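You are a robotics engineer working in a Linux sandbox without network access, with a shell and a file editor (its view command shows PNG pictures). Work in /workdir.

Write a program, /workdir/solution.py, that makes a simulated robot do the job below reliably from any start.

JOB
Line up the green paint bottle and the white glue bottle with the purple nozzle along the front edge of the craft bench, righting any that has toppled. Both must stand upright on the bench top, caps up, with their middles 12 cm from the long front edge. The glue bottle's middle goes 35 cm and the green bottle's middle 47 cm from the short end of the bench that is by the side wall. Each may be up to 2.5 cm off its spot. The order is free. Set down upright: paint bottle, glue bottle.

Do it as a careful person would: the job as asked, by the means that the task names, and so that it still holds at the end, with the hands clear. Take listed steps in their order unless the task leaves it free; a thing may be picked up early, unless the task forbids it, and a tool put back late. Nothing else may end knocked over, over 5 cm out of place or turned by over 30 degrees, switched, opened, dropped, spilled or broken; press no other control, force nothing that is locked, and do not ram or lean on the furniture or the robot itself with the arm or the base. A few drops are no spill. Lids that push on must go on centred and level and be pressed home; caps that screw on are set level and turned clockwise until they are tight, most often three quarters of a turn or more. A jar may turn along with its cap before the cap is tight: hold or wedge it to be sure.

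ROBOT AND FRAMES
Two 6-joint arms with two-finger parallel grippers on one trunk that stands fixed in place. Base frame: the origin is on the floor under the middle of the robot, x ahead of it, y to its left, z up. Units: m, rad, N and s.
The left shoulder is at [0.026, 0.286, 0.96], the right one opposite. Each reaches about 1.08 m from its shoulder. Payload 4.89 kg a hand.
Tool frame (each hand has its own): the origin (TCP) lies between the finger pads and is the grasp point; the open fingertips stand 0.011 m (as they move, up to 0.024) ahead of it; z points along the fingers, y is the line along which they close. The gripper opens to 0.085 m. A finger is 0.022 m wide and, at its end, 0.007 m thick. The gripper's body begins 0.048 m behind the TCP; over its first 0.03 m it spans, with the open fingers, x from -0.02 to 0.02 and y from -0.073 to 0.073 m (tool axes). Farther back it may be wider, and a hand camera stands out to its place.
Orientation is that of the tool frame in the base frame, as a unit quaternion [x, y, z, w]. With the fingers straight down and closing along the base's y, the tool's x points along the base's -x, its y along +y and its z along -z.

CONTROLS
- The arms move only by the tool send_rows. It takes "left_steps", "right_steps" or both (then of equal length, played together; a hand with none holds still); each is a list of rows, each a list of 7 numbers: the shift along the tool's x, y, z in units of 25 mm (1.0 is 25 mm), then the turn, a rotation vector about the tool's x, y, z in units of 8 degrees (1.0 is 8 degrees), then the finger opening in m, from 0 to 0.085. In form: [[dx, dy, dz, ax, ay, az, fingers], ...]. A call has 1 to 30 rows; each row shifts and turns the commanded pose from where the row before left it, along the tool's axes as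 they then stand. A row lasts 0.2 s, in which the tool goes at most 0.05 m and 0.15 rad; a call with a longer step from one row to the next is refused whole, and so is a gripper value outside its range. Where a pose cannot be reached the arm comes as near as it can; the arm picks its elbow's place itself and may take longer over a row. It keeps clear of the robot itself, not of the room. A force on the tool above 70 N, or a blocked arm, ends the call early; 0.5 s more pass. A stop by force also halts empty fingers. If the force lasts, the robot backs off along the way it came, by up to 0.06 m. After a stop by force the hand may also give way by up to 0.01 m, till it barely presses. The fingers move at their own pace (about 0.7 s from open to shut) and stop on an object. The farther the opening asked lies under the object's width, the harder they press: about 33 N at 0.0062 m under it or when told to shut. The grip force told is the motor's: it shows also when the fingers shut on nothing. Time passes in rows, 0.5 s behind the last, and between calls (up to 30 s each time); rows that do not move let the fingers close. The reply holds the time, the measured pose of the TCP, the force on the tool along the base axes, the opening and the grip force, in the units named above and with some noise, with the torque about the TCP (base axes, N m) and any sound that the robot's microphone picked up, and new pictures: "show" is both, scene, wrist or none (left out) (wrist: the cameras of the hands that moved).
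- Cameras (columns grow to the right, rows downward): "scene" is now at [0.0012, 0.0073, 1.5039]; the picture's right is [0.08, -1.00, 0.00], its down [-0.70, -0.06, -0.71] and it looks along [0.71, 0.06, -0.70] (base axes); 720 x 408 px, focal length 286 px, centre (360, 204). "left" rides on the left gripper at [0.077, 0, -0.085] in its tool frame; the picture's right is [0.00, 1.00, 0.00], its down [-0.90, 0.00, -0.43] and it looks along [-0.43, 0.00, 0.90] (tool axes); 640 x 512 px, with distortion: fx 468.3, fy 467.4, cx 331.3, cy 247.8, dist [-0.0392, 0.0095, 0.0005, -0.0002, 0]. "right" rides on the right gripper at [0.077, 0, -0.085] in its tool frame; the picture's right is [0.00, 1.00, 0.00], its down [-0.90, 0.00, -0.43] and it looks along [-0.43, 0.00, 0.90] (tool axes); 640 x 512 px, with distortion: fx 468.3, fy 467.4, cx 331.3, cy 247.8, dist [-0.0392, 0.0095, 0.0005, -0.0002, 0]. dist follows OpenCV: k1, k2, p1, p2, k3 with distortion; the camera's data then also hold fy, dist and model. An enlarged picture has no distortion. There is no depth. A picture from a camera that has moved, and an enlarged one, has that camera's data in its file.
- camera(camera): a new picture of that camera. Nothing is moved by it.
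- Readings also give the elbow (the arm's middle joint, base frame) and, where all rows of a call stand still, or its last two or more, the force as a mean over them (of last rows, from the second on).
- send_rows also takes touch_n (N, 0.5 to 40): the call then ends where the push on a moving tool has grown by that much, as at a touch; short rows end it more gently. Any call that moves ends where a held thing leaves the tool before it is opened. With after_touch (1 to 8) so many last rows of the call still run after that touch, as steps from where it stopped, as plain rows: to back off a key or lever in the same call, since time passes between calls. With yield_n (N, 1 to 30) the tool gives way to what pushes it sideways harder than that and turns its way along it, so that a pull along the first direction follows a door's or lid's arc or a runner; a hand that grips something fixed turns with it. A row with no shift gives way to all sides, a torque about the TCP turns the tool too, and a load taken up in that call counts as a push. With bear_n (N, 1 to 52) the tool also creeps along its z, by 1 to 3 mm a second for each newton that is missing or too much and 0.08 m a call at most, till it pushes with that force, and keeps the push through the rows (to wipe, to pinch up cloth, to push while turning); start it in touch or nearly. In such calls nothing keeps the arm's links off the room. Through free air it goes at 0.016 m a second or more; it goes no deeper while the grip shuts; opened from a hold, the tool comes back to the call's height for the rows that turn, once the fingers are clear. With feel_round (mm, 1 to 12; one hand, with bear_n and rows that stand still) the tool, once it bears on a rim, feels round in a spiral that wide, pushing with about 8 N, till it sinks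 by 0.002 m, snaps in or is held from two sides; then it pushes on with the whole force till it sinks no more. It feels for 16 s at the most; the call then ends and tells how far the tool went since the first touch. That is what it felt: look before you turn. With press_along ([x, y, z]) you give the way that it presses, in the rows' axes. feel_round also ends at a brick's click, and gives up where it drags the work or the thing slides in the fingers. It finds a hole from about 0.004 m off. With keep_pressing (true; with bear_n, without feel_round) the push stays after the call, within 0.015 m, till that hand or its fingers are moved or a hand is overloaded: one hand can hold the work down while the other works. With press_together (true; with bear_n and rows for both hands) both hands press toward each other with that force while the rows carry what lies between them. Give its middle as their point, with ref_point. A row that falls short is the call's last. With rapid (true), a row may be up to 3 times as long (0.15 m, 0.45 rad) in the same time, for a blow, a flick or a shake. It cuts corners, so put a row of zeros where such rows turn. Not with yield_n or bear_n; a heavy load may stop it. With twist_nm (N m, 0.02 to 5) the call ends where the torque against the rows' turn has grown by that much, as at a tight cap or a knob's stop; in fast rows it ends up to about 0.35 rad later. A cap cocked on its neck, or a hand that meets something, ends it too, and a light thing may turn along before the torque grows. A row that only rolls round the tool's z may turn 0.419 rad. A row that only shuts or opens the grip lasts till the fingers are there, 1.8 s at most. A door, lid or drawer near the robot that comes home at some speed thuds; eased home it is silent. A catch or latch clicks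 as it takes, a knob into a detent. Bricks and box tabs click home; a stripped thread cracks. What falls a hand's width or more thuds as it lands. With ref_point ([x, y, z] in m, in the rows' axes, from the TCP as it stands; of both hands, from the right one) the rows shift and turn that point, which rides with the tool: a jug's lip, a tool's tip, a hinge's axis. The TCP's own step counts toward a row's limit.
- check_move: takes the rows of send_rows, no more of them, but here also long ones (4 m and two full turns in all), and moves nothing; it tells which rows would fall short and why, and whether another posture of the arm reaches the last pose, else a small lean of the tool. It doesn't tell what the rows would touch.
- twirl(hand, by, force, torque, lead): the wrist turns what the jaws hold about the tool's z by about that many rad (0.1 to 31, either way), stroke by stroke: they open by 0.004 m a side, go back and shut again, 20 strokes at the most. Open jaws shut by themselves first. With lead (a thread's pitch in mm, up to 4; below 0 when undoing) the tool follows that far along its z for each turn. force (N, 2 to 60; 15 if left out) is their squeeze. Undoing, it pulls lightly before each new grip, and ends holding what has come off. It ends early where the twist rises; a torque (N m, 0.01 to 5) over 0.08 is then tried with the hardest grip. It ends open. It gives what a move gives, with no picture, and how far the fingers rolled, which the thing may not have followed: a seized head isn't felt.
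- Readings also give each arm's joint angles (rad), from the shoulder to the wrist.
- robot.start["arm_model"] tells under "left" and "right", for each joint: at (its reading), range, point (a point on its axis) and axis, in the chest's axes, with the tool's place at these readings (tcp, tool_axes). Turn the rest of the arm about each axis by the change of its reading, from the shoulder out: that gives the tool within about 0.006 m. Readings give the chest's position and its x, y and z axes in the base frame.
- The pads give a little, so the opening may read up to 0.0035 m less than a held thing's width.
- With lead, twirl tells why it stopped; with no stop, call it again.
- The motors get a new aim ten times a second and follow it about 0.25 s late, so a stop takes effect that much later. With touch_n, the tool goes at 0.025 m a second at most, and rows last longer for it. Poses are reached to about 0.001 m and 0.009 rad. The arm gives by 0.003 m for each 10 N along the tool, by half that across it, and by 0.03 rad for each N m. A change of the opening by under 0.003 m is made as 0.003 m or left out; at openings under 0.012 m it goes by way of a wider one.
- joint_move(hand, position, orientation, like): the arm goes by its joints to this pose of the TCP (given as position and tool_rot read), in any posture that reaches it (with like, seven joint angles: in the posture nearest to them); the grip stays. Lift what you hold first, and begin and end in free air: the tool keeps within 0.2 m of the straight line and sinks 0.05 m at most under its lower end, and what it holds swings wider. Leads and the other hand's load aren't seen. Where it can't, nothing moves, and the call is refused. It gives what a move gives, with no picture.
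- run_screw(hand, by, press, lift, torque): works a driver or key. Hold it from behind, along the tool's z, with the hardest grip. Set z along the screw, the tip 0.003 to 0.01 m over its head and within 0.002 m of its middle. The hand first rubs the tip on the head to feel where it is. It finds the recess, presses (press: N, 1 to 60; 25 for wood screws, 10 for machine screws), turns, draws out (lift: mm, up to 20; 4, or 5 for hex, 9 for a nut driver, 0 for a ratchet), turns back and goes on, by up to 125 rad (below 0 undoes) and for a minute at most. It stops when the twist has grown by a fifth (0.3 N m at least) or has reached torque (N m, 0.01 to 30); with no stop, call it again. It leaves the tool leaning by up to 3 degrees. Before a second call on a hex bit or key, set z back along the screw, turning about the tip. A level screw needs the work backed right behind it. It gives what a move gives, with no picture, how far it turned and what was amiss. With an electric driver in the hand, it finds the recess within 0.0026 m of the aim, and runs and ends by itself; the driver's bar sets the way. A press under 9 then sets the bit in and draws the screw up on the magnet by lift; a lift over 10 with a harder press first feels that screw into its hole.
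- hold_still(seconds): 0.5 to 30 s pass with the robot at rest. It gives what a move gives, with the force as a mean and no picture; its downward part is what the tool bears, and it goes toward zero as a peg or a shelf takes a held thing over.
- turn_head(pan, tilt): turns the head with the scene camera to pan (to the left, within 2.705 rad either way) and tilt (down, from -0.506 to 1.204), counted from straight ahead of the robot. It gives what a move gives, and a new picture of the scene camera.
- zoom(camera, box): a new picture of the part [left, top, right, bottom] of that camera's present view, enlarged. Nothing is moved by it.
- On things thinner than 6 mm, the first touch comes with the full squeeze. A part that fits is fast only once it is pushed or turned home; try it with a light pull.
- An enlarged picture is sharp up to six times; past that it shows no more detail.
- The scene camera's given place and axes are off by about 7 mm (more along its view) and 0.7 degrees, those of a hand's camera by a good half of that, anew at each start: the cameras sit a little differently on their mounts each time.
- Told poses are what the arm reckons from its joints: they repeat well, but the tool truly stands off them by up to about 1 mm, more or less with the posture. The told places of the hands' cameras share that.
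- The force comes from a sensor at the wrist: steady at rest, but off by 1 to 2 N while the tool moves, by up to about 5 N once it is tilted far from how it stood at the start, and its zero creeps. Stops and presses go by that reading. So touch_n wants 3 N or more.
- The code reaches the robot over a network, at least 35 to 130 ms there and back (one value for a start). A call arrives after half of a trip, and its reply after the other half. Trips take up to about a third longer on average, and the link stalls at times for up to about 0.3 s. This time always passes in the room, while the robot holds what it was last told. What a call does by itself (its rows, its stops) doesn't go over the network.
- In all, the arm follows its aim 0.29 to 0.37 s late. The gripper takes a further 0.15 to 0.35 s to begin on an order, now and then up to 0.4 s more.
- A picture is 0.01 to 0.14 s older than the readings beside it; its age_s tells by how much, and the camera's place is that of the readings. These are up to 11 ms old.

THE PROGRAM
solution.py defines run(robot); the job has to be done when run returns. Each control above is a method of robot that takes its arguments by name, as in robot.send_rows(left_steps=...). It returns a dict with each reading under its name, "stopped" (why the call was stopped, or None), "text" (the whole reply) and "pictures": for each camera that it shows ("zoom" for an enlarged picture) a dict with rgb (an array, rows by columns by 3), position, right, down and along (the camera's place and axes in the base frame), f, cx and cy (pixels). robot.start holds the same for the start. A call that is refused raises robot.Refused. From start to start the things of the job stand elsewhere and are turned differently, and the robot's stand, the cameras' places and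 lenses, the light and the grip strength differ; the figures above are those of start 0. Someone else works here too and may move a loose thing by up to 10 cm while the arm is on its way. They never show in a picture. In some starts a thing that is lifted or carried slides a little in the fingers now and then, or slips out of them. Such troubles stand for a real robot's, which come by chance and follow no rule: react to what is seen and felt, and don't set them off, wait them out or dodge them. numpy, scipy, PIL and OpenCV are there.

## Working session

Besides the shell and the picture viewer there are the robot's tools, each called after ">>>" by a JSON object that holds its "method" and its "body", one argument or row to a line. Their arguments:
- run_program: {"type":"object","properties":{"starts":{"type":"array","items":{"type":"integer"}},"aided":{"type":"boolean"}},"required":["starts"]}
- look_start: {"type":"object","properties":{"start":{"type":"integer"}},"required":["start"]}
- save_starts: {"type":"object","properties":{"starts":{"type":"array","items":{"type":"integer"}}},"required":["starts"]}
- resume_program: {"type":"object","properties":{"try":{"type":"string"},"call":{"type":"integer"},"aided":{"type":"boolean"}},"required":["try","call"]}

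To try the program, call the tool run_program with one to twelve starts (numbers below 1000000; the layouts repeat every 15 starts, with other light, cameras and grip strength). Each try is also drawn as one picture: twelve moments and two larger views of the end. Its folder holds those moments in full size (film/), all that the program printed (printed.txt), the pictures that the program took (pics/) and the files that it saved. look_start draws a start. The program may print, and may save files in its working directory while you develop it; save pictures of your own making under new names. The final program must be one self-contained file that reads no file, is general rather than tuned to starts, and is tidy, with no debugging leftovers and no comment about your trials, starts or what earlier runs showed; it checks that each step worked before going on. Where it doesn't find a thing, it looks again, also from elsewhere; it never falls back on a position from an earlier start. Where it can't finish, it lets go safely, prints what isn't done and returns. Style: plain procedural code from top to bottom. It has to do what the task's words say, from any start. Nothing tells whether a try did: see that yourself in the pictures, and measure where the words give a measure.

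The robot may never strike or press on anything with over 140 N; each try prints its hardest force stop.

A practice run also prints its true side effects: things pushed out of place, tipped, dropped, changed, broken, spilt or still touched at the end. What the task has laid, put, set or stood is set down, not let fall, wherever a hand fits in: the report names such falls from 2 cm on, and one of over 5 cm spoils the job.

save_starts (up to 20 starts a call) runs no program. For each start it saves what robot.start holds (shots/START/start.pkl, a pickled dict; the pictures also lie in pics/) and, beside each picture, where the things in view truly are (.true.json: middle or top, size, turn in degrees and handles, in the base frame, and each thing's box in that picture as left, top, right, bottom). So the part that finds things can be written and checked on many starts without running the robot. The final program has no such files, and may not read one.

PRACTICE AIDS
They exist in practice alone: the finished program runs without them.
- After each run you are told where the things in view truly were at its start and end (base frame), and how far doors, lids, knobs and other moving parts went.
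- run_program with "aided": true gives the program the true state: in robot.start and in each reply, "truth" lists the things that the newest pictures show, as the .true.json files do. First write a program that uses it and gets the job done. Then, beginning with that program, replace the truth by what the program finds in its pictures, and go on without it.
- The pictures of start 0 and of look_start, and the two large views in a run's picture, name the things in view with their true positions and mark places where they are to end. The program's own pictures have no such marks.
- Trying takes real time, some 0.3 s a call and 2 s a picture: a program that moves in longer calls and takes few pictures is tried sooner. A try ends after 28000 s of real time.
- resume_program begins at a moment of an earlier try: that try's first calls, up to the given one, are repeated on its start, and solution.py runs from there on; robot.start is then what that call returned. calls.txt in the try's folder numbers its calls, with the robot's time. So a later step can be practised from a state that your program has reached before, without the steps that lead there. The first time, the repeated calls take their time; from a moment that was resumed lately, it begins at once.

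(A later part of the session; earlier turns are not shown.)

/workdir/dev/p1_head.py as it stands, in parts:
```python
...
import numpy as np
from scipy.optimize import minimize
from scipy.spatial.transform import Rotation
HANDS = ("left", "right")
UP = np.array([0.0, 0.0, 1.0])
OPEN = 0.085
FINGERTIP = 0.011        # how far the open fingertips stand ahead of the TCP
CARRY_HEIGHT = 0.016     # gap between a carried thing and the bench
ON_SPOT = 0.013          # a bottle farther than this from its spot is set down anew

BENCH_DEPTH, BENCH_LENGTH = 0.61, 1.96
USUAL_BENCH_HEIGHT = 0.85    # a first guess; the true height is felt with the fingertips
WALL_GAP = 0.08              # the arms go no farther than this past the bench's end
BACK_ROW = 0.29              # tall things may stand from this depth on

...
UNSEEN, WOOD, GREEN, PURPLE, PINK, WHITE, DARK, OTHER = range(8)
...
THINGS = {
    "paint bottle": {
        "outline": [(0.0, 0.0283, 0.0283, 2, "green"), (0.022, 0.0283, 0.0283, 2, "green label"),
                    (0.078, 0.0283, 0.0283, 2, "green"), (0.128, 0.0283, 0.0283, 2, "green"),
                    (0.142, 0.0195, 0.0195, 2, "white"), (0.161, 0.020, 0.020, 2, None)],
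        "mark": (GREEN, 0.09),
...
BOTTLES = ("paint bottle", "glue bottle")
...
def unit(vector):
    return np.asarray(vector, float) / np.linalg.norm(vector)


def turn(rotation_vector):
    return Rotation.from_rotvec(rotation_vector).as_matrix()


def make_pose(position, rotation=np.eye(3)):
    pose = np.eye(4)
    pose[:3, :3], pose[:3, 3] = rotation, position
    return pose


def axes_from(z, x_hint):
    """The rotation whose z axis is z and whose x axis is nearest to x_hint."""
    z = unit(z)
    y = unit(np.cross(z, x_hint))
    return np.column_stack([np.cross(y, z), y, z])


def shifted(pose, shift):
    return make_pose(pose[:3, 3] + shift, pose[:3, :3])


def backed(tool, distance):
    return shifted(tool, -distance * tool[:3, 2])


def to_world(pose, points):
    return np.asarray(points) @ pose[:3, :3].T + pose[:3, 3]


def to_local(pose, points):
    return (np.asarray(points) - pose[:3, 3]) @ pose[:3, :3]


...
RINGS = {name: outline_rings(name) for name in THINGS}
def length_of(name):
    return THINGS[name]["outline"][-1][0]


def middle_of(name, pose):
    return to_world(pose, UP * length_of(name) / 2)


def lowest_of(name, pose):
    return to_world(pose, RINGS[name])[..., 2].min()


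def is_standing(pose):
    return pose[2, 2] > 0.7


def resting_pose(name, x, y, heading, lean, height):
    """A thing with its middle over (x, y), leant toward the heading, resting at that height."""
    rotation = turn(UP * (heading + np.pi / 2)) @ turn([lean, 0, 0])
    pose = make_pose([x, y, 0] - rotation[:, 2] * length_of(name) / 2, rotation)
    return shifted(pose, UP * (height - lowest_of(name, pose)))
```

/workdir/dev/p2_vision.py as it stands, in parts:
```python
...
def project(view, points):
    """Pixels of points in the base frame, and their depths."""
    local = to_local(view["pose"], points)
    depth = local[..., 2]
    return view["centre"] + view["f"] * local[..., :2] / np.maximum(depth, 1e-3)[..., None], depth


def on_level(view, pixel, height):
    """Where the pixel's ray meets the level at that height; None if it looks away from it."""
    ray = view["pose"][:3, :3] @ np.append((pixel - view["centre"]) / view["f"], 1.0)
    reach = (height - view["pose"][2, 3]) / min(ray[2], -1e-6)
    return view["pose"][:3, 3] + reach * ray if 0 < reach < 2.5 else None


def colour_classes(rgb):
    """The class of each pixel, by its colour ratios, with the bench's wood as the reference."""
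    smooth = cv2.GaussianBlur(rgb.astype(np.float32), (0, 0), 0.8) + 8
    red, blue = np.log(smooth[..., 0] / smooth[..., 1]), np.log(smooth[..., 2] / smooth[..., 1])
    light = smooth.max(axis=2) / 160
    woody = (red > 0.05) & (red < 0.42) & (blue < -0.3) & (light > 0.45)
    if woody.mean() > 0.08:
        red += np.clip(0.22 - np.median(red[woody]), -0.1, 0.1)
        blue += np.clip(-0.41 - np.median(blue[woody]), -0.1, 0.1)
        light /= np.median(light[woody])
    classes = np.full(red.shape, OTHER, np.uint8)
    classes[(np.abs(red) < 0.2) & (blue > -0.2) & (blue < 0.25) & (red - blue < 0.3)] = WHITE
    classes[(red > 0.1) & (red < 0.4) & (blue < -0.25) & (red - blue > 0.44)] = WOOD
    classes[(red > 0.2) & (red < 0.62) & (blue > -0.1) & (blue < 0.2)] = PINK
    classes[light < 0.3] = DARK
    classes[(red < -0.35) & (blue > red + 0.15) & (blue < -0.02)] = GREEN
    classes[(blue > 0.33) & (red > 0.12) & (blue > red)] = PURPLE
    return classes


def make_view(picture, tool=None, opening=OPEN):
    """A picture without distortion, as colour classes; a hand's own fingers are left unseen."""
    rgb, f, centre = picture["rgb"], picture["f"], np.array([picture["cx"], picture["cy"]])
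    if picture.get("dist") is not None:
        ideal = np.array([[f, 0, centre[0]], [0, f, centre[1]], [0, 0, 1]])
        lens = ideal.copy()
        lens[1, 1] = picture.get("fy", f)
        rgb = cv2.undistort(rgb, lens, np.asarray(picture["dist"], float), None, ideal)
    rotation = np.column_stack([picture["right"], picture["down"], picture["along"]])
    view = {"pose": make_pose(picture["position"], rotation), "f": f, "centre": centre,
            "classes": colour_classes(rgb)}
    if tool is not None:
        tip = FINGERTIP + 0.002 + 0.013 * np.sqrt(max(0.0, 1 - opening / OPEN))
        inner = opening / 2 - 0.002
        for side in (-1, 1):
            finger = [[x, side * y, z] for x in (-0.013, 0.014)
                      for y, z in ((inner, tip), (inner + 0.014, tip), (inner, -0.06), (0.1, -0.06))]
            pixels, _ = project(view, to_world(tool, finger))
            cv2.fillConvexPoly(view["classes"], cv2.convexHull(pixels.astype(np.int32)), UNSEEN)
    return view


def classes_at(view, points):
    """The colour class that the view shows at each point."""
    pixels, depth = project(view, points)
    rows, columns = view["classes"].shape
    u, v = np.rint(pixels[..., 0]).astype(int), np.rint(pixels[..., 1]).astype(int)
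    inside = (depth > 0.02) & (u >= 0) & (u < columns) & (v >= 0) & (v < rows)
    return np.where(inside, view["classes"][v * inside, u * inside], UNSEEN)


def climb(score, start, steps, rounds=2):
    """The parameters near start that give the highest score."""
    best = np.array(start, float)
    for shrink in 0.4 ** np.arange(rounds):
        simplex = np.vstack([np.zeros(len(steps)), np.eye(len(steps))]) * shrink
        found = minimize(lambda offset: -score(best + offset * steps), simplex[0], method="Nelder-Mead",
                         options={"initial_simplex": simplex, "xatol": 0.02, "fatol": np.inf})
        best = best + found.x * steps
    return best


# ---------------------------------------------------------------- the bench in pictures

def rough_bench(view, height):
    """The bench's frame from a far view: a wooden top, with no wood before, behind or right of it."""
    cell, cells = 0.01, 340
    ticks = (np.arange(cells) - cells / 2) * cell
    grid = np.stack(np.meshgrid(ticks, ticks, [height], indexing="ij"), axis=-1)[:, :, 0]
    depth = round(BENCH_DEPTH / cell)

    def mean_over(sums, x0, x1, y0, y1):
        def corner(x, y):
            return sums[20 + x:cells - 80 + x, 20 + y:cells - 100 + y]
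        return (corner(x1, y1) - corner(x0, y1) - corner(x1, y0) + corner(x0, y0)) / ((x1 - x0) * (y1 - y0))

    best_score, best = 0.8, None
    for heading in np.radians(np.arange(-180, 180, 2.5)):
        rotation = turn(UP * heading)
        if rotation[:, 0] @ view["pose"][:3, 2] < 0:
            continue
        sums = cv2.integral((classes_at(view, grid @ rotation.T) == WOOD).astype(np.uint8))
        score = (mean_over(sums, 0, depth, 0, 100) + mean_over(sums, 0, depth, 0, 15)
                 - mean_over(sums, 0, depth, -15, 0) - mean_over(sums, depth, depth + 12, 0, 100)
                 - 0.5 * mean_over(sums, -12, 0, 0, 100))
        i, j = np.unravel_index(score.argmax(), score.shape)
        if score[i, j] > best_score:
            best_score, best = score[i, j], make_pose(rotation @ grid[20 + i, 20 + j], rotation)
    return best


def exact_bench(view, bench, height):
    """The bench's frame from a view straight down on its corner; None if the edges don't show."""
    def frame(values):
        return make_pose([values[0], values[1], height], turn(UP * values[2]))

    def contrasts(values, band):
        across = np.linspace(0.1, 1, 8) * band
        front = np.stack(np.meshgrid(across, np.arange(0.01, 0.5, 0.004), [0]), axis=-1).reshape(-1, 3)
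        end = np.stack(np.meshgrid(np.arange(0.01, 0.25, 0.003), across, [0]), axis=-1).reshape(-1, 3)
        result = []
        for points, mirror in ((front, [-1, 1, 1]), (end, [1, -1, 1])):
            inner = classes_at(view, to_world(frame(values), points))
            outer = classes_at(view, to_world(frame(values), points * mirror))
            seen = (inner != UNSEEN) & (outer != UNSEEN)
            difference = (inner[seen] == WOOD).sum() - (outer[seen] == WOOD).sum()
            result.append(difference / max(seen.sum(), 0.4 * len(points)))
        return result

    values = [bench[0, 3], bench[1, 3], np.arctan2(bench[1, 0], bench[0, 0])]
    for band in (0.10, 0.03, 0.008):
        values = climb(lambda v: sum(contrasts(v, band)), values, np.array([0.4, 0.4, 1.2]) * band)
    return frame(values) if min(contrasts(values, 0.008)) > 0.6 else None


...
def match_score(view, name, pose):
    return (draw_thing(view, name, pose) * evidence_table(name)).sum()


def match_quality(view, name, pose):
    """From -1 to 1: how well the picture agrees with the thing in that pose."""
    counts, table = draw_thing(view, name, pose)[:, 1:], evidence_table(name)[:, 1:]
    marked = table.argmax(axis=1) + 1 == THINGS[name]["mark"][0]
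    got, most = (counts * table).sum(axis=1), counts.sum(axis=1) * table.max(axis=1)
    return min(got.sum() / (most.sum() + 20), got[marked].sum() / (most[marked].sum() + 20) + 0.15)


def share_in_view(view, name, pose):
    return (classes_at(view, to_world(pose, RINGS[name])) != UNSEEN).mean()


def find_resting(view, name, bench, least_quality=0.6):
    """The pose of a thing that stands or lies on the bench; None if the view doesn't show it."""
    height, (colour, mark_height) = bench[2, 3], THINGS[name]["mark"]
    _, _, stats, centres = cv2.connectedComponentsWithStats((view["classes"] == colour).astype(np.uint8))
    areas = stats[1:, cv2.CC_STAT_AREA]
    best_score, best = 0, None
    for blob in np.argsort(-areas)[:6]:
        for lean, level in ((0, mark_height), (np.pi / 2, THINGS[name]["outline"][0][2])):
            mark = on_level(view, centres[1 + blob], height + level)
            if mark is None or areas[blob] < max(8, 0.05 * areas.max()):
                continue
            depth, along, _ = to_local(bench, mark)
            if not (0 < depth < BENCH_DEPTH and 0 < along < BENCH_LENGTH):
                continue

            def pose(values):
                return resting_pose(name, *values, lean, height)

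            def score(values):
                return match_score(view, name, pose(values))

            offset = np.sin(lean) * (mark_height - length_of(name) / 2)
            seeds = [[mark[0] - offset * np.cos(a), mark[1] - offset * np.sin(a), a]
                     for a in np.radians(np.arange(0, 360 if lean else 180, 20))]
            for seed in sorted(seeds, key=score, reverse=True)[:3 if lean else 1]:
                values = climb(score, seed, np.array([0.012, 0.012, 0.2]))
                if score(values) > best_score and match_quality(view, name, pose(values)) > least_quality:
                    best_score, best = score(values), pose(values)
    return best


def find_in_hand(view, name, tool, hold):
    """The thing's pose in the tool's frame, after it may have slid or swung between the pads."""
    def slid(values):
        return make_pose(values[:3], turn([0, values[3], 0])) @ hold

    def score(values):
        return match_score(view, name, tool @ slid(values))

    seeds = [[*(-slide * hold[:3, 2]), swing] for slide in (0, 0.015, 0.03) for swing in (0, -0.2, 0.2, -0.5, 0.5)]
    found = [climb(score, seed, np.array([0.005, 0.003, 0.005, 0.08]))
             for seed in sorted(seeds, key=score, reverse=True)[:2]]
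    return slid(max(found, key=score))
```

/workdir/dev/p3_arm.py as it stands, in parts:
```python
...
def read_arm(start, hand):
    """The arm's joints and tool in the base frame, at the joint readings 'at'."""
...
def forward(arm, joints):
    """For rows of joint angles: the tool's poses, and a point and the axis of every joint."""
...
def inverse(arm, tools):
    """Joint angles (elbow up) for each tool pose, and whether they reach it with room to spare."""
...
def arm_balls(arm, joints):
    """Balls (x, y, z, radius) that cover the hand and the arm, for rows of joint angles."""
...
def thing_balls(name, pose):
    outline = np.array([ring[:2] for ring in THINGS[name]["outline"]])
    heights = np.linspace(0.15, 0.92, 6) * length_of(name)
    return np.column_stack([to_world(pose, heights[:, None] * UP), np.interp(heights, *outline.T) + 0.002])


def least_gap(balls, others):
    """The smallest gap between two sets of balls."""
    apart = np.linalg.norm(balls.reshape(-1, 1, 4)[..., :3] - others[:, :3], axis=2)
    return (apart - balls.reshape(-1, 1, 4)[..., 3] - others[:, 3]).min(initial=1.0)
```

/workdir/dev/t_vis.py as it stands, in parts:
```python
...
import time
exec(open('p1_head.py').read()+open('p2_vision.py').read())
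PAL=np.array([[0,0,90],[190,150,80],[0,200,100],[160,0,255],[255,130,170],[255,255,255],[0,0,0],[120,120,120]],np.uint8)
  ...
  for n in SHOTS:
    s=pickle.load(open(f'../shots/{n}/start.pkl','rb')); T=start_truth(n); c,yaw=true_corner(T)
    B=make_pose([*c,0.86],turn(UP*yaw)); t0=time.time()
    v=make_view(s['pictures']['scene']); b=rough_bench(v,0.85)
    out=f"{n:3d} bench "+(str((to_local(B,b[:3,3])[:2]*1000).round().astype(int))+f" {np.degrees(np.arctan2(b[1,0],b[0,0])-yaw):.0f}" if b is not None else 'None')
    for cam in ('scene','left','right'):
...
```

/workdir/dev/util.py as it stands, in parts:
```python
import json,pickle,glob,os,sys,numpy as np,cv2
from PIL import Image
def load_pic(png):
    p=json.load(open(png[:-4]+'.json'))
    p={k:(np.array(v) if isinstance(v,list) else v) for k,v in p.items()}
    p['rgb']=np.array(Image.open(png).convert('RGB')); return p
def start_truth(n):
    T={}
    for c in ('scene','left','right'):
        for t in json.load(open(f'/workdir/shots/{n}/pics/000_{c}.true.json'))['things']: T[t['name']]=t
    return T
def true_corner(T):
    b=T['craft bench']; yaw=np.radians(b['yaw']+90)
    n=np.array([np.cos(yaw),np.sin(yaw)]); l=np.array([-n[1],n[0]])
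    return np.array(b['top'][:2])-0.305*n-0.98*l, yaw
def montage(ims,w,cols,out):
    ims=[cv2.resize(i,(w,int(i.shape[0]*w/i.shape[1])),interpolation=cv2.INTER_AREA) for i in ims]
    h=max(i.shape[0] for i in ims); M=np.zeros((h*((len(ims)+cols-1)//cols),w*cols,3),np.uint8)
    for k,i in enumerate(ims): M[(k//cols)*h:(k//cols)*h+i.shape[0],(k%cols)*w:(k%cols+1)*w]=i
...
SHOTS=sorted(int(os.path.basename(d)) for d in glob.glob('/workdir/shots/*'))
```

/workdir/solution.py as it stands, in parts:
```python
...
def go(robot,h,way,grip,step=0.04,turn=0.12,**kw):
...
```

```bash
cd /workdir/dev; python3 - <<'EOF'
s=open('p1_head.py').read()
s=s.replace("from scipy.optimize import minimize","from scipy.optimize import least_squares, minimize")
s=s.replace("""FINGERTIP = 0.011        # how far the open fingertips stand ahead of the TCP
""","""FINGERTIP = 0.011        # how far the open fingertips stand ahead of the TCP
SQUEEZE = 0.008          # the fingers are sent this far under a thing's width
APPROACH = 0.16          # length of the straight way in to a grip
RETREAT = 0.09           # length of the straight way out
""")
s=s.replace("# a first guess; the true height is felt with the fingertips","# a first guess; the true height is measured")
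s=s.replace("BACK_ROW = 0.29              # tall things may stand from this depth on","BACK_ROW = (0.29, 0.33)      # from this depth on, things of up to this height may stand")
open('p1_head.py','w').write(s)

s=open('p2_vision.py').read()
a=s.index("def on_level"); b=s.index("def colour_classes")
s=s[:a]+'''def on_level(view, pixels, height):
    """Where the pixels' rays meet the level at that height (far off, if they point away from it)."""
    flat = (np.asarray(pixels) - view["centre"]) / view["f"]
    rays = flat @ view["pose"][:3, :2].T + view["pose"][:3, 2]
    return view["pose"][:3, 3] + rays * (height - view["pose"][2, 3]) / np.minimum(rays[..., 2:], -1e-3)


'''+s[b:]
a=s.index("def make_view"); b=s.index("def classes_at")
s=s[:a]+'''def make_view(picture, mount=np.eye(4)):
    """A picture without distortion, in grey and as colour classes, with the camera's true pose."""
    rgb, f, centre = picture["rgb"], picture["f"], np.array([picture["cx"], picture["cy"]])
    if picture.get("dist") is not None:
        ideal = np.array([[f, 0, centre[0]], [0, f, centre[1]], [0, 0, 1]])
        lens = ideal.copy()
        lens[1, 1] = picture.get("fy", f)
        rgb = cv2.undistort(rgb, lens, np.asarray(picture["dist"], float), None, ideal)
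    rotation = np.column_stack([picture["right"], picture["down"], picture["along"]])
    return {"pose": make_pose(picture["position"], rotation) @ mount, "f": f, "centre": centre,
            "grey": cv2.cvtColor(rgb, cv2.COLOR_RGB2GRAY), "classes": colour_classes(rgb)}


def hide(view, points):
    """Mark the part of the view that the hull of these points covers as unseen."""
    pixels, depth = project(view, points)
    if (depth > 0.01).sum() > 2:
        cv2.fillConvexPoly(view["classes"], cv2.convexHull(pixels[depth > 0.01].astype(np.int32)), UNSEEN)


def hide_fingers(view, tool, opening):
    tip, inner = FINGERTIP + 0.002 + 0.013 * np.sqrt(max(0.0, 1 - opening / OPEN)), opening / 2 - 0.001
    section = ((inner, tip), (inner + 0.012, tip), (inner, -0.06), (0.085, -0.06))
    for side in (-1, 1):
        hide(view, to_world(tool, [[x, side * y, z] for x in (-0.013, 0.013) for y, z in section]))


def hide_balls(view, balls):
    directions = np.array([unit(step) for step in np.array(list(np.ndindex(3, 3, 3))) - 1 if step.any()])
    for ball in balls:
        hide(view, ball[:3] + 1.1 * ball[3] * directions)


'''+s[b:]
a=s.index("def rough_bench"); b=s.index("def exact_bench")
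s=s[:a]+'''def rough_bench(view, height):
    """The bench's frame from a far view: a wooden top with no wood right of it or behind it."""
    cell, cells = 0.01, 340
    ticks = (np.arange(cells) - cells / 2) * cell
    grid = np.stack(np.meshgrid(ticks, ticks, [height], indexing="ij"), axis=-1)[:, :, 0]
    depth = round(BENCH_DEPTH / cell)

    def wood_share(sums, x0, x1, y0, y1):
        """For every place of the corner: from -1 (no wood in that patch) to 1 (all wood)."""
        def at(x, y):
            return sums[20 + x:cells - 80 + x, 20 + y:cells - 100 + y]
        total = at(x1, y1) - at(x0, y1) - at(x1, y0) + at(x0, y0)
        return total[..., 0] / np.maximum(total[..., 1], 0.5 * (x1 - x0) * (y1 - y0))

    best_score, best = 2.8, None
    for heading in np.radians(np.arange(-180, 180, 2.5)):
        rotation = turn(UP * heading)
        if rotation[:, 0] @ view["pose"][:3, 2] < 0:
            continue
        classes = classes_at(view, grid @ rotation.T)
        seen = (classes != UNSEEN).astype(np.float32)
        sums = cv2.integral(np.dstack([np.where(classes == WOOD, seen, -seen), seen]))
        score = (wood_share(sums, 0, depth, 0, 100) + wood_share(sums, 0, depth, 0, 15)
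                 - wood_share(sums, 0, depth, -15, 0) - wood_share(sums, depth, depth + 12, 0, 100)
                 - 0.5 * wood_share(sums, -12, 0, 0, 100))
        i, j = np.unravel_index(score.argmax(), score.shape)
        if score[i, j] > best_score and (rotation.T @ view["pose"][:3, 3])[0] < grid[20 + i, 0, 0]:
            best_score, best = score[i, j], make_pose(rotation @ grid[20 + i, 20 + j], rotation)
    return best


def calibrate(views, height):
    """How a hand's camera truly sits, and the bench's height, from marks on the wood seen in
    several views. None if too few marks agree."""
    sift, marks = cv2.SIFT_create(1500, contrastThreshold=0.008), []
    for view in views:
        wood = cv2.morphologyEx((view["classes"] == WOOD).astype(np.uint8), cv2.MORPH_CLOSE, np.ones((11, 11)))
        points, looks = sift.detectAndCompute(view["grey"], cv2.erode(wood, np.ones((9, 9))))
        if len(points) < 20:
            return None
        marks.append((np.array([point.pt for point in points]), looks))
    pairs = []
    for a, b in ((0, 1), (0, 2), (1, 2)):
        matches = [(first.queryIdx, first.trainIdx) for first, second in
                   cv2.BFMatcher().knnMatch(marks[a][1], marks[b][1], k=2) if first.distance < 0.8 * second.distance]
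        in_a, in_b = np.array(matches, int).reshape(-1, 2).T
        pairs.append((a, marks[a][0][in_a], b, marks[b][0][in_b]))

    def mount(values):
        return make_pose(values[:3], turn(values[3:6]))

    def misses(values):
        moved = [dict(view, pose=view["pose"] @ mount(values)) for view in views]
        return np.vstack([on_level(moved[a], in_a, values[6]) - on_level(moved[b], in_b, values[6])
                          for a, in_a, b, in_b in pairs])[:, :2]

    def agreement(values, scale):
        return 1 / (1 + np.sum(misses(values) ** 2, axis=1) / scale ** 2)

    values = max((np.append(np.zeros(6), height + rise) for rise in np.arange(-0.12, 0.125, 0.01)),
                 key=lambda v: agreement(v, 0.01).sum())
    expected = np.array([0.004] * 3 + [0.008] * 3)
    for scale in (0.015, 0.008, 0.004, 0.002, 0.001, 0.001):
        weights = agreement(values, scale) ** 2
        weights = np.sqrt(30 * weights / max(weights.sum(), 1.0))[:, None] / 0.001
        values = least_squares(lambda v: np.append(misses(v) * weights, v[:6] / expected), values, x_scale=0.01).x
    agreed = (agreement(values, 0.002) > 0.5).sum()
    return (mount(values), values[6]) if agreed >= 30 and np.abs(values[:6] / expected).max() < 5 else None


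'''+s[b:]
s=s.replace("def find_resting(view, name, bench, least_quality=0.6):","def find_resting(view, name, bench, least_share=0.75):")
s=s.replace("""            if mark is None or areas[blob] < max(8, 0.05 * areas.max()):
                continue
            depth, along, _ = to_local(bench, mark)
            if not (0 < depth < BENCH_DEPTH and 0 < along < BENCH_LENGTH):
                continue
""","""            if areas[blob] < max(8, 0.05 * areas.max()) or not over_bench(bench, mark):
                continue
""")
s=s.replace("""                if score(values) > best_score and match_quality(view, name, pose(values)) > least_quality:
""","""                if score(values) > best_score and shows(view, name, pose(values), least_share):
""")
s=s.replace('''def find_resting''','''def shows(view, name, pose, least_share):
    return share_in_view(view, name, pose) >= least_share and match_quality(view, name, pose) > 0.55


def marks_on_bench(view, name, bench):
    """Places on the bench where the view shows the thing's colour, the largest patch first."""
    colour, mark_height = THINGS[name]["mark"]
    _, _, stats, centres = cv2.connectedComponentsWithStats((view["classes"] == colour).astype(np.uint8))
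    order = 1 + np.argsort(-stats[1:, cv2.CC_STAT_AREA])
    places = on_level(view, centres[order[stats[order, cv2.CC_STAT_AREA] >= 8]], bench[2, 3] + mark_height / 2)
    return [place for place in places if over_bench(bench, place)]


def find_resting''')
s=s.replace('''def find_in_hand''','''def find_propped(view, bottle, height):
    """The eraser's pose if it leans on the foot of the lying bottle, else None."""
    axis, across = bottle[:3, 2], np.cross(UP, bottle[:3, 2])

    def pose(values):
        side, twist, lean = values
        free = resting_pose("eraser", *(bottle[:3, 3] + side * across)[:2],
                            np.arctan2(axis[1], axis[0]) + twist, lean, height)
        return shifted(free, -axis * to_local(bottle, to_world(free, RINGS["eraser"]))[..., 2].max())

    def score(values):
        return match_score(view, "eraser", pose(values))

    seed = max(([side, 0, lean] for side in (-0.012, 0, 0.012) for lean in (0.2, 0.4, 0.6)), key=score)
    found = pose(climb(score, seed, np.array([0.005, 0.1, 0.1])))
    return found if is_standing(found) and match_quality(view, "eraser", found) > 0.3 else None


def find_in_hand''')
s=s.replace('''    seeds = [[*(-slide * hold[:3, 2]), swing] for slide in (0, 0.015, 0.03) for swing in (0, -0.2, 0.2, -0.5, 0.5)]
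''','''    slides = (np.zeros(3), -0.012 * hold[:3, 2], -0.025 * hold[:3, 2], np.array([0, 0, 0.012]))
    seeds = [[*slide, swing] for slide in slides for swing in (0, -0.2, 0.2, -0.5, 0.5)]
''')
open('p2_vision.py','w').write(s)
s=open('p1_head.py').read()
s=s.replace('''def resting_pose''','''def over_bench(bench, point):
    depth, along, _ = to_local(bench, point)
    return 0 < depth < BENCH_DEPTH and 0 < along < BENCH_LENGTH


def resting_pose''')
open('p1_head.py','w').write(s)
EOF
cat > p4_move.py <<'EOF'
# ---------------------------------------------------------------- moving

def tool_of(job, hand):
    now = job["now"]
    return make_pose(now[hand + "_position"], Rotation.from_quat(now[hand + "_tool_rot"]).as_matrix())


def joints_of(job, hand):
    return np.array(job["now"][hand + "_joint angles"])


def opening_of(job, hand):
    return job["now"][hand + "_gripper_width"]


def other_hand(hand):
    return HANDS[1 - HANDS.index(hand)]


def rows_through(tool, poses, opening, step, swing):
    """Rows that take the tool straight from pose to pose, at most step and swing in each."""
    rows = []
    for pose in poses:
        shift = pose[:3, 3] - tool[:3, 3]
        twist = Rotation.from_matrix(tool[:3, :3].T @ pose[:3, :3]).as_rotvec()
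        count = max(1, int(np.ceil(max(np.linalg.norm(shift) / step, np.linalg.norm(twist) / swing))))
        for i in range(count):
            along_tool = shift @ tool[:3, :3] @ turn(twist * i / count)
            rows.append(np.concatenate([along_tool / count / 0.025, twist / count / np.radians(8), [opening]]).tolist())
        tool = pose
    return rows


def play(job, hand, poses, opening=OPEN, step=0.045, swing=0.14, **options):
    """Move the tool through the poses; False if the move was stopped or refused."""
    robot = job["robot"]
    rows = rows_through(tool_of(job, hand), poses, opening, step, swing)
    for first in range(0, len(rows), 30):
        try:
            job["now"] = robot.send_rows(**{hand + "_steps": rows[first:first + 30]}, **options)
        except robot.Refused:
            return False
        if job["now"]["stopped"]:
            return False
    return True


def has_reached(job, hand, pose, within=0.005):
    tool = tool_of(job, hand)
    return (np.linalg.norm(tool[:3, 3] - pose[:3, 3]) < within
            and np.linalg.norm(tool[:3, :3] - pose[:3, :3]) < 0.06)


def set_fingers(job, hand, opening):
    play(job, hand, [tool_of(job, hand)] * 3, opening)


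def park_pose(job, hand):
    """Hand down, high and drawn back, with the arm square to the bench."""
    inward, along = job["bench"][:3, 0], job["bench"][:3, 1]
    place = job["arms"][hand]["points"][0] + 0.38 * inward + (-0.125 if hand == "left" else 0.125) * along
    return make_pose([place[0], place[1], job["bench"][2, 3] + 0.39], axes_from(-UP, -inward))


def things_around(job, leave_out=None):
    """Balls that cover the known things on the bench."""
    return np.vstack([np.zeros((0, 4))] + [thing_balls(name, pose) for name, pose in job["things"].items()
                                           if name != leave_out])


def obstacles(job, hand, leave_out=None, parked=False):
    """Balls that the arm must miss: the head, known things and the other arm, as it is or parked."""
    other = other_hand(hand)
    arm = job["arms"][other]
    joints = inverse(arm, [park_pose(job, other)])[0] if parked else joints_of(job, other)[None]
    return np.vstack([np.append(job["head"], 0.09), things_around(job, leave_out), arm_balls(arm, joints)[0]])


def clearances(job, balls, others):
    """An arm's least gap to the bench, the wall and the others, and its least gap to the back row."""
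    depth, along, height = np.moveaxis(to_local(job["bench"], balls[..., :3]), -1, 0)
    room = np.minimum(np.maximum(height, -depth), along + WALL_GAP) - balls[..., 3]
    back_row = np.maximum(BACK_ROW[0] - depth, height - BACK_ROW[1]) - balls[..., 3]
    return min(room.min(), least_gap(balls, others)), back_row.min()


def travel(job, hand, target):
    """Take the empty hand to the target, by the first of a few ways that keeps clear of everything."""
    if has_reached(job, hand, target):
        return True
    arm, tool, others = job["arms"][hand], tool_of(job, hand), obstacles(job, hand)
    high = job["bench"][2, 3] + 0.36
    above_here, above_there = (shifted(pose, UP * max(0.0, high - pose[2, 3])) for pose in (tool, target))
    best_gap, best = -1.0, None
    for stops in ([], [above_here], [above_there], [above_here, above_there], [above_here, park_pose(job, hand)]):
        goals, good = inverse(arm, stops + [target])
        if not good.all():
            continue
        way = joints_of(job, hand)[None]
        for goal in goals:
            count = 1 + int(np.abs(goal - way[-1]).max() / 0.12)
            way = np.vstack([way, np.linspace(way[-1], goal, count + 1)[1:]])
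        balls = arm_balls(arm, way)
        at_ends = np.minimum(clearances(job, balls[[0, -1]], others), 0.03)
        gap = min(np.min(clearances(job, balls, others) - at_ends), -0.003)
        if gap > best_gap:
            best_gap, best = gap, way
    if best_gap < -0.015:
        return False
    play(job, hand, list(forward(arm, best)[0][1:-1]) + [target, target])
    if not job["now"]["stopped"] and not has_reached(job, hand, target) and has_reached(job, hand, target, 0.03):
        play(job, hand, [target])
    return has_reached(job, hand, target)


def bring(job, hand, target):
    """Park the other arm and take this hand to the target."""
    other = other_hand(hand)
    travel(job, other, park_pose(job, other))
    return travel(job, hand, target)


def back_out(job, hand, distance=RETREAT):
    """Open the fingers and draw the hand back the way it came in."""
    if opening_of(job, hand) < OPEN - 0.004:
        set_fingers(job, hand, OPEN)
    play(job, hand, [backed(tool_of(job, hand), distance)], step=0.02)


# ---------------------------------------------------------------- looking

def hand_view(job, hand):
    job["now"] = job["robot"].camera(camera=hand)
    view = make_view(job["now"]["pictures"][hand], job["mounts"].get(hand, np.eye(4)))
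    hide_fingers(view, tool_of(job, hand), opening_of(job, hand))
    return view


def head_view(job, reply):
    job["now"] = reply
    view = make_view(reply["pictures"]["scene"])
    for hand in HANDS:
        hide_balls(view, arm_balls(job["arms"][hand], joints_of(job, hand)[None])[0])
    return view


def viewing_pose(job, hand, depth, along, slant=None, heading=0.0):
    """The tool pose from which the hand's camera sees that place, slanting in from the front."""
    bench = job["bench"]
    if slant is None:
        slant = np.arctan(max(0.06, depth - 0.08) / 0.42)
    ahead = turn(UP * heading) @ bench[:3, 0]
    sight = np.sin(slant) * ahead - np.cos(slant) * UP
    camera = make_pose(to_world(bench, [depth, along, 0]) - 0.43 * sight, axes_from(sight, np.cross(UP, ahead)))
    return camera @ np.linalg.inv(job["cameras"][hand])


def choose_viewer(job, poses_for):
    """The hand that reaches its viewing poses with the least stretch; None if neither does."""
    costs = {}
    for hand in HANDS:
        joints, good = inverse(job["arms"][hand], poses_for(hand))
        gap, _ = clearances(job, arm_balls(job["arms"][hand], joints), obstacles(job, hand, parked=True))
        if good.all() and gap > 0.01:
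            costs[hand] = -joints[:, 3].min() - 0.3 * (not has_reached(job, hand, park_pose(job, hand)))
    return min(costs, key=costs.get, default=None)


def calibration_poses(job, hand, along):
    return [viewing_pose(job, hand, 0.13, along, 0.65, -0.7), viewing_pose(job, hand, 0.13, along, 0.65, 0.7),
            viewing_pose(job, hand, 0.12, along)]


def calibrate_hand(job, hand, along):
    """Look at one patch of the bench from three sides; gives the bench's height, or None."""
    views = []
    job["mounts"].pop(hand, None)
    for pose in calibration_poses(job, hand, along):
        if not bring(job, hand, pose):
            return None
        views.append(hand_view(job, hand))
    found = calibrate(views, job["bench"][2, 3])
    if found is None:
        return None
    job["mounts"][hand] = found[0]
    return found[1]


def make_ready(job, hand):
    """Calibrate the hand's camera, once, on the patch of bench in front of that arm."""
    if hand not in job["mounts"]:
        calibrate_hand(job, hand, max(0.2, to_local(job["bench"], park_pose(job, hand)[:3, 3])[1]))
        job["mounts"].setdefault(hand, np.eye(4))


def measure_bench(job):
    """Refine the rough bench frame with a hand's camera; False if the corner isn't there."""
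    hand = choose_viewer(job, lambda h: calibration_poses(job, h, 0.2))
    height = calibrate_hand(job, hand, 0.2) if hand else None
    if height is None:
        return False
    job["bench"][2, 3] = height
    for along in (0.2, 0.12, 0.17):
        if not bring(job, hand, viewing_pose(job, hand, 0.12, along)):
            return False
        bench = exact_bench(hand_view(job, hand), job["bench"], height)
        if bench is not None:
            job["bench"] = bench
            if to_local(bench, (tool_of(job, hand) @ job["cameras"][hand])[:3, 3])[0] > 0.02:
                return True
    return False


def find_bench(job):
    """Find the bench from the head, turning it if need be, and measure it from a hand."""
    robot = job["robot"]
    pan = robot.start["head pan, tilt"][0]
    for sweep in (None, 0.0, -0.4, 0.4, -0.9, 0.9):
        reply = robot.start if sweep is None else robot.turn_head(pan=float(pan + sweep), tilt=0.7)
        job["bench"] = rough_bench(head_view(job, reply), USUAL_BENCH_HEIGHT)
        if job["bench"] is not None and measure_bench(job):
            return True
    return False


def survey(job, place):
    """Look down on a place and note the things seen there; forget those that have gone from it."""
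    depth, along, _ = to_local(job["bench"], place)
    depth, along = np.clip(depth, 0.05, 0.45), max(along, 0.12)
    hand = choose_viewer(job, lambda h: [viewing_pose(job, h, depth, along)])
    if hand is None:
        return
    make_ready(job, hand)
    if not bring(job, hand, viewing_pose(job, hand, depth, along)):
        return
    view = hand_view(job, hand)
    for name in THINGS:
        pose = find_resting(view, name, job["bench"])
        if name == "eraser" and "paint bottle" in job["fresh"] and not is_standing(job["things"]["paint bottle"]):
            propped = find_propped(view, job["things"]["paint bottle"], job["bench"][2, 3])
            pose = pose if propped is None else propped
        if pose is not None:
            job["things"][name] = pose
            job["fresh"].add(name)


def locate(job, name):
    """Look for the thing where it last was, then where the head sees it, then along the bench."""
    if name not in job["fresh"] and name in job["things"]:
        survey(job, middle_of(name, job["things"][name]))
    if name in job["fresh"]:
        return True
    job["things"].pop(name, None)
    view = head_view(job, job["robot"].camera(camera="scene"))
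    seen = find_resting(view, name, job["bench"], 0.5)
    places = ([] if seen is None else [middle_of(name, seen)]) + marks_on_bench(view, name, job["bench"])[:1]
    places += [to_world(job["bench"], [depth, along, 0]) for depth in (0.15, 0.35)
               for along in (0.6, 0.4, 0.2, 0.8, 1.0)]
    for place in places:
        survey(job, place)
        if name in job["fresh"]:
            return True
    return False


EOF
cat > p5_task.py <<'EOF'
# ---------------------------------------------------------------- planning

def grip_of(name, pose):
    return THINGS[name]["standing grip" if is_standing(pose) else "lying grip"]


def grasps(job, name, pose):
    """Tool poses that take the thing, each with a cost: from above if it stands, across if it lies."""
    height, angle, short, _ = grip_of(name, pose)
    axis, angle = pose[:3, 2], np.radians(angle)
    if is_standing(pose):
        choices = [(turn(UP * a) @ -job["bench"][:3, 0], 1, 0.1 * abs(a)) for a in np.radians(range(-150, 151, 30))]
    else:
        choices = [(UP, 1, 0.0), (UP, -1, 0.8)]
    result = []
    for side, flip, cost in choices:
        fingers = -np.sin(angle) * side - np.cos(angle) * axis
        place = pose[:3, 3] + height * axis - short * fingers
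        result.append((make_pose(place, axes_from(fingers, flip * (side - axis))), cost))
    return result


def carry_path(job, name, tool, hold, place, yaw=0.0):
    """Tool poses that bring the held thing upright over the place, always just clear of the bench."""
    thing = tool @ hold
    tipping = np.cross(thing[:3, 2], UP)
    tipping *= np.arccos(np.clip(thing[2, 2], -1, 1)) / max(np.linalg.norm(tipping), 1e-9)
    start, path = middle_of(name, thing), []
    count = 2 + int(max(np.linalg.norm(tipping), abs(yaw)) / 0.25)
    for share in np.arange(1, count + 1) / count:
        rotation = turn(UP * yaw * share) @ turn(tipping * share) @ thing[:3, :3]
        pose = make_pose(start + (place - start) * share - rotation[:, 2] * length_of(name) / 2, rotation)
        pose[2, 3] += job["bench"][2, 3] + CARRY_HEIGHT - lowest_of(name, pose)
        path.append(pose @ np.linalg.inv(hold))
    return path


def propped_gap(job, name):
    """How far the foot of an eraser that leans on the lying thing stands off it; None if none does."""
    if name == "eraser" or "eraser" not in job["things"] or is_standing(job["things"][name]):
        return None
    pose, eraser = job["things"][name], job["things"]["eraser"]
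    foot, top = to_local(pose, to_world(eraser, RINGS["eraser"]))
    touches = abs(top[:, 2].max()) < 0.008 and abs(top[:, 0].mean()) < 0.03
    return -foot[:, 2].max() if touches and 0.7 < eraser[2, 2] < 0.998 else None


def lift_pose(job, name, grasp):
    """Straight up, and also away from anything that leant on the thing."""
    away = 0.0 if propped_gap(job, name) is None else 0.025
    return shifted(grasp, UP * CARRY_HEIGHT + away * job["things"][name][:3, 2])


def plan_move(job, name, spot):
    """The best hand, grasp and way for standing the thing on the spot; None if there is none."""
    pose, inward = job["things"][name], job["bench"][:3, 0]
    halfway = (middle_of(name, pose) + spot) / 2
    options = []
    for grasp, grasp_cost in grasps(job, name, pose):
        hold, lifted = np.linalg.inv(grasp) @ pose, lift_pose(job, name, grasp)
        for yaw in np.radians((0, -60, 60) if is_standing(pose) else range(-180, 181, 30)):
            for bend in (0.0, -0.07, 0.1):
                via = halfway + bend * inward
                carried = [lifted] + carry_path(job, name, lifted, hold, via, yaw)
                carried += carry_path(job, name, carried[-1], hold, spot)
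                down = shifted(carried[-1], -UP * CARRY_HEIGHT)
                balls = np.array([thing_balls(name, tool @ hold) for tool in carried])
                gap = min(least_gap(balls, things_around(job, name)), 0.02)
                options.append({"grasp": grasp, "via": via, "yaw": yaw, "gap": gap,
                                "cost": grasp_cost + 8 * abs(bend) - 60 * gap,
                                "tools": [backed(grasp, APPROACH), grasp, *carried, down, backed(down, RETREAT)]})
    splits = np.cumsum([len(option["tools"]) for option in options])[:-1]
    best_cost, best = np.inf, None
    for hand in HANDS:
        arm, others = job["arms"][hand], obstacles(job, hand, name, parked=True)
        all_joints, all_good = inverse(arm, [tool for option in options for tool in option["tools"]])
        for option, joints, good in zip(options, np.split(all_joints, splits), np.split(all_good, splits)):
            steps = np.abs(np.diff(joints, axis=0)).max(axis=1)
            if not good.all() or steps.max() > 1.2:
                continue
            gap, back_row = clearances(job, arm_balls(arm, joints), others)
            cost = (option["cost"] - 60 * min(gap, 0.02) - 30 * min(back_row, 0.02) + 0.1 * steps.sum()
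                    + np.abs(joints[:, 5] - np.pi / 2).max() ** 2 + max(0.0, 1.0 - joints[:, 3].min()))
            if gap > 0.002 and cost < best_cost:
                best_cost, best = cost, dict(option, hand=hand, cost=cost)
    return best


# ---------------------------------------------------------------- picking and placing

def close_in(job, name, plan):
    """Bring the open fingers round the thing, looking again on the way in. Gives the grasp, or
    None if the thing has gone from where the plan has it."""
    hand, grasp, planned = plan["hand"], plan["grasp"], job["things"][name]
    if not bring(job, hand, backed(grasp, APPROACH)):
        return None
    for distance in (0.06, 0.0):
        pose = find_resting(hand_view(job, hand), name, job["bench"], 0.3)
        if pose is not None:
            job["things"][name] = pose
        if (pose is None or pose[:3, 2] @ planned[:3, 2] < 0.97
                or np.linalg.norm(middle_of(name, pose) - middle_of(name, planned)) > 0.015):
            back_out(job, hand, 0.05)
            return None
        grasp = min((tool for tool, _ in grasps(job, name, pose)), key=lambda t: np.abs(t - plan["grasp"]).sum())
        gently = {} if distance else {"touch_n": 8}
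        play(job, hand, [backed(grasp, 0.06), backed(grasp, distance)], step=0.025, **gently)
    if has_reached(job, hand, grasp) and match_quality(hand_view(job, hand), name, job["things"][name]) > 0.3:
        return grasp
    back_out(job, hand)
    return None


def stand_propped_up(job, hand, axis, gap, opening):
    """Slide the gripped bottle slowly against what leans on it until that stands on its own foot."""
    pushed = shifted(tool_of(job, hand), UP * 0.001 - axis * np.clip(gap + 0.002, 0.012, 0.028))
    play(job, hand, [pushed], opening, step=0.002)
    play(job, hand, [shifted(pushed, axis * 0.004)], opening, step=0.002)


def still_holds(job, hand, width):
    return abs(opening_of(job, hand) - width) < 0.004


def check_hold(job, hand, name, hold):
    """The held thing's pose in the tool's frame, as the hand's camera shows it now."""
    view, tool = hand_view(job, hand), tool_of(job, hand)
    found = find_in_hand(view, name, tool, hold)
    return found if match_quality(view, name, tool @ found) > 0.5 else hold


def carry(job, hand, name, hold, place, yaw, opening):
    """Carry the held thing to the place; False if that isn't safe with it held like this, or fails."""
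    arm, path = job["arms"][hand], carry_path(job, name, tool_of(job, hand), hold, place, yaw)
    joints, good = inverse(arm, path)
    if not good.all() or clearances(job, arm_balls(arm, joints), obstacles(job, hand, name))[0] < -0.003:
        return False
    return play(job, hand, path, opening, step=0.014, swing=0.1) and has_reached(job, hand, path[-1])


def set_down(job, hand, name, hold, opening):
    """Lower the held thing until the bench is felt to bear it."""
    for _ in range(3):
        before = tool_of(job, hand)
        gap = max(0.0, lowest_of(name, before @ hold) - job["bench"][2, 3])
        touched = not play(job, hand, [shifted(before, -UP * (gap + 0.008))], opening, step=0.004, touch_n=4)
        sunk = before[2, 3] - tool_of(job, hand)[2, 3]
        if touched and (gap - sunk < 0.003 or sunk < 0.002):
            return


def move_to_spot(job, name, spot, plan):
    """One try at taking the thing, righting it and standing it on the spot. It ends with the
    hand open and drawn back, whatever happens on the way."""
    hand = plan["hand"]
    make_ready(job, hand)
    job["fresh"].clear()
    grasp = close_in(job, name, plan)
    if grasp is None:
        return
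    pose = job["things"][name]
    hold, expected = np.linalg.inv(grasp) @ pose, grip_of(name, pose)[3]
    opening = expected - SQUEEZE
    set_fingers(job, hand, opening)
    width = opening_of(job, hand)
    if abs(width - expected) > 0.005:
        print(f"The grip on the {name} is not right; letting go.")
        back_out(job, hand)
        return

    gap = propped_gap(job, name)
    if gap is not None:
        stand_propped_up(job, hand, pose[:3, 2], gap, opening)
    going = play(job, hand, [lift_pose(job, name, grasp)], opening, step=0.008)
    for place, yaw in ((plan["via"], plan["yaw"]), (spot, 0.0), (spot, 0.0), (spot, 0.0)):
        if not (going and still_holds(job, hand, width)):
            break
        hold = check_hold(job, hand, name, hold)
        held = tool_of(job, hand) @ hold
        if np.linalg.norm((middle_of(name, held) - spot)[:2]) < 0.004 and held[2, 2] > np.cos(0.05):
            break
        going = carry(job, hand, name, hold, place, yaw, opening)

    if still_holds(job, hand, width):
        set_down(job, hand, name, hold, opening)
    else:
        print(f"The {name} slipped from the fingers.")
    job["things"][name] = tool_of(job, hand) @ hold
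    back_out(job, hand)


# ---------------------------------------------------------------- the job

def spot_of(job, name):
    return to_world(job["bench"], [*THINGS[name]["spot"], 0])


def is_in_place(job, name):
    pose = job["things"][name]
    return is_standing(pose) and np.linalg.norm((middle_of(name, pose) - spot_of(job, name))[:2]) < ON_SPOT


def run(robot):
    job = {"robot": robot, "now": robot.start, "bench": None, "things": {}, "fresh": set(), "mounts": {},
           "arms": {hand: read_arm(robot.start, hand) for hand in HANDS},
           "head": np.array(robot.start["pictures"]["scene"]["position"])}
    job["cameras"] = {hand: np.linalg.inv(tool_of(job, hand)) @ make_view(robot.start["pictures"][hand])["pose"]
                      for hand in HANDS}
    if not find_bench(job):
        print("Not done: the bench's corner was not found, and neither bottle was moved.")
        return

    for tries_left in range(9, -1, -1):
        found = [name for name in reversed(BOTTLES) if locate(job, name)]
        todo = [name for name in BOTTLES if name in found and not is_in_place(job, name)]
        if not todo or not tries_left:
            break
        plans = [(name, plan_move(job, name, spot_of(job, name))) for name in todo]
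        plans = [(name, plan) for name, plan in plans if plan is not None]
        if not plans:
            break
        name, plan = min(plans, key=lambda item: item[1]["gap"] < 0.005)
        move_to_spot(job, name, spot_of(job, name), plan)

    for hand in HANDS:
        travel(job, hand, park_pose(job, hand))
    for name in BOTTLES:
        if name not in found:
            print(f"Not done: the {name} was not found.")
        elif name in todo:
            print(f"Not done: the {name} is not upright on its spot.")
        else:
            print(f"The {name} stands on its spot.")
EOF
cat > p9_debug.py <<'EOF'


# ======== development wrapper
import time as _time, traceback as _tb
_LOG=[]; _TRUTH={}; _JOB={}
def _log(*a): _LOG.append(' '.join(str(x) for x in a))
def _mm(v): return (np.asarray(v)*1000).round().astype(int).tolist()
def _desc(name,p):
    if p is None: return 'None'
    m=middle_of(name,p); out=f"{_mm(m)} tilt {np.degrees(np.arccos(np.clip(p[2,2],-1,1))):.0f} hd {np.degrees(np.arctan2(p[1,2],p[0,2])):.0f}"
    t=_TRUTH.get('pink eraser' if name=='eraser' else name)
    if t: out+=f" ERR {_mm(m-t['centre'])} true tilt {t['tilt']} foot {t['foot_top_z'][0]}"
    return out
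class _Robot:
    def __init__(s,r): s._r=r; s.start=r.start; s.Refused=r.Refused; s._note(r.start)
    def _note(s,r):
        for t in r.get('truth') or []:
            old=_TRUTH.get(t['name']); _TRUTH[t['name']]=t
    def __getattr__(s,k):
        def f(**kw):
            r=getattr(s._r,k)(**kw); s._note(r); s.n=s.__dict__.get('n',0)+1
            if k=='send_rows':
                h='left' if 'left_steps' in kw else 'right'
                _log(f"   #{s.n} {h} {len(kw[h+'_steps'])} t={r['time']} p={_mm(r[h+'_position'])} F={r[h+'_ft_force']} w={r[h+'_gripper_width']} g={r[h+'_grasp_force']} {('STOP '+r['stopped'][:90]) if r['stopped'] else ''}")
            else: _log(f"   #{s.n} {k} {kw}")
            return r
        return f
def _wrap(name,fmt):
    f=globals()[name]
    def g(*a,**k):
        t=_time.process_time(); r=f(*a,**k); m=fmt(r,*a,**k)
        if m: _log(name,m,f'({_time.process_time()-t:.1f}s)')
        return r
    globals()[name]=g
def _b(b): return 'None' if b is None else f"{_mm(b[:3,3])} {np.degrees(np.arctan2(b[1,0],b[0,0])):.1f}"
_wrap('rough_bench',lambda r,*a:_b(r))
_wrap('exact_bench',lambda r,*a:_b(r))
_wrap('calibrate',lambda r,*a:'None' if r is None else f"shift {_mm(r[0][:3,3])} rot {np.degrees(Rotation.from_matrix(r[0][:3,:3]).as_rotvec()).round(2)} height {r[1]:.4f}")
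_wrap('find_resting',lambda r,v,n,*a:r is not None and f"{n} {_desc(n,r)} q {match_quality(v,n,r):.2f} sh {share_in_view(v,n,r):.2f}")
_wrap('find_propped',lambda r,v,*a:_desc('eraser',r)+('' if r is None else f" q {match_quality(v,'eraser',r):.2f}"))
_wrap('find_in_hand',lambda r,v,n,t,h:f"{n} {_desc(n,t@r)} q {match_quality(v,n,t@r):.2f} change {_mm(to_world(r,UP*0.1)-to_world(h,UP*0.1))}")
_wrap('plan_move',lambda r,j,n,*a:f"{n} "+('None' if r is None else f"{r['hand']} z {r['grasp'][:3,2].round(2)} x {r['grasp'][:3,0].round(2)} yaw {np.degrees(r['yaw']):.0f} via {_mm(r['via'])} gap {r['gap']:.3f} cost {r['cost']:.2f}"))
_wrap('travel',lambda r,j,h,t:(not r) and f"FAILED {h} {_mm(t[:3,3])}")
_wrap('carry',lambda r,*a:(not r) and "FAILED")
_wrap('close_in',lambda r,*a:r is None and "FAILED")
_wrap('stand_propped_up',lambda r,j,h,a,g,o:f"gap {g:.4f}")
_wrap('find_bench',lambda r,j:_JOB.update(j=j))
_run=run
def run(robot):
    try: _run(_Robot(robot))
    except Exception:
        _log(_tb.format_exc()); print(_tb.format_exc()[-600:])
    open('log.txt','w').write('\n'.join(_LOG)+'\n')
EOF
cat > build.sh <<'EOF'
#!/bin/bash
cd /workdir/dev
cat p1_head.py p2_vision.py p3_arm.py p4_move.py p5_task.py > clean.py
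if [ "$1" = clean ]; then cp clean.py ../solution.py; else cat clean.py p9_debug.py $2 > ../solution.py; fi
python3 -m py_compile ../solution.py && wc -l ../solution.py
EOF
chmod +x build.sh; ./build.sh
cat > t_rough.py <<'EOF'
from util import *
exec(open('clean.py').read().replace("    return best\n\n\ndef calibrate","    global SC; SC=best_score\n    return best\n\n\ndef calibrate"))
for n in SHOTS:
    s=pickle.load(open(f'../shots/{n}/start.pkl','rb')); T=start_truth(n); c,yaw=true_corner(T); B=make_pose([*c,0.86],turn(UP*yaw))
    job={'arms':{h:read_arm(s,h) for h in HANDS}}
    b=rough_bench(head_view(job,s),0.85)
    print(n,(str((to_local(B,b[:3,3])[:2]*1000).round().astype(int))+f" {np.degrees(np.arctan2(b[1,0],b[0,0])-yaw):.0f}" if b is not None else 'None'),f'{SC:.1f}',end=' | ')
EOF
python3 t_rough.py
```

```text
1082 ../solution.py
0 [ 20 -10] 0 3.1 | 1 None 2.8 | 2 [ 30 -10] 0 3.2 | 3 [ 20 -20] 0 3.2 | 4 [50  0] 0 3.4 | 5 [10 -6] -2 3.1 | 6 [30  0] 0 3.1 | 7 [20  0] 0 3.3 | 8 [ 30 -10] 0 3.3 | 9 [50 10] 0 3.3 | 10 [0 0] 0 3.2 | 11 [ 30 -20] 0 3.2 | 12 [ 20 -20] 0 3.1 | 13 [ 20 -10] 0 3.1 | 14 [ 31 -14] 2 3.2 | 16 None 2.8 | 31 None 2.8 | 46 None 2.8 | 61 [40 -1] 0 3.1 | 76 None 2.8 | 91 [ -1 -25] 3 2.9 | 100 [ 50 -10] 0 3.1 | 101 [30  0] 0 3.1 | 102 [40  0] 0 3.1 | 103 [60  0] 0 3.1 | 104 [ 0 10] 0 3.4 | 105 [10 -6] -2 3.2 | 107 [-26  21] -5 3.2 | 108 [20 20] 0 3.4 | 109 [20  0] 0 3.2 | 110 [22 24] -2 3.0 | 111 [30  0] 0 3.1 | 112 [40  0] 0 3.2 | 113 [30 10] 0 3.2 | 114 [ 20 -10] 0 3.4 | 
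```

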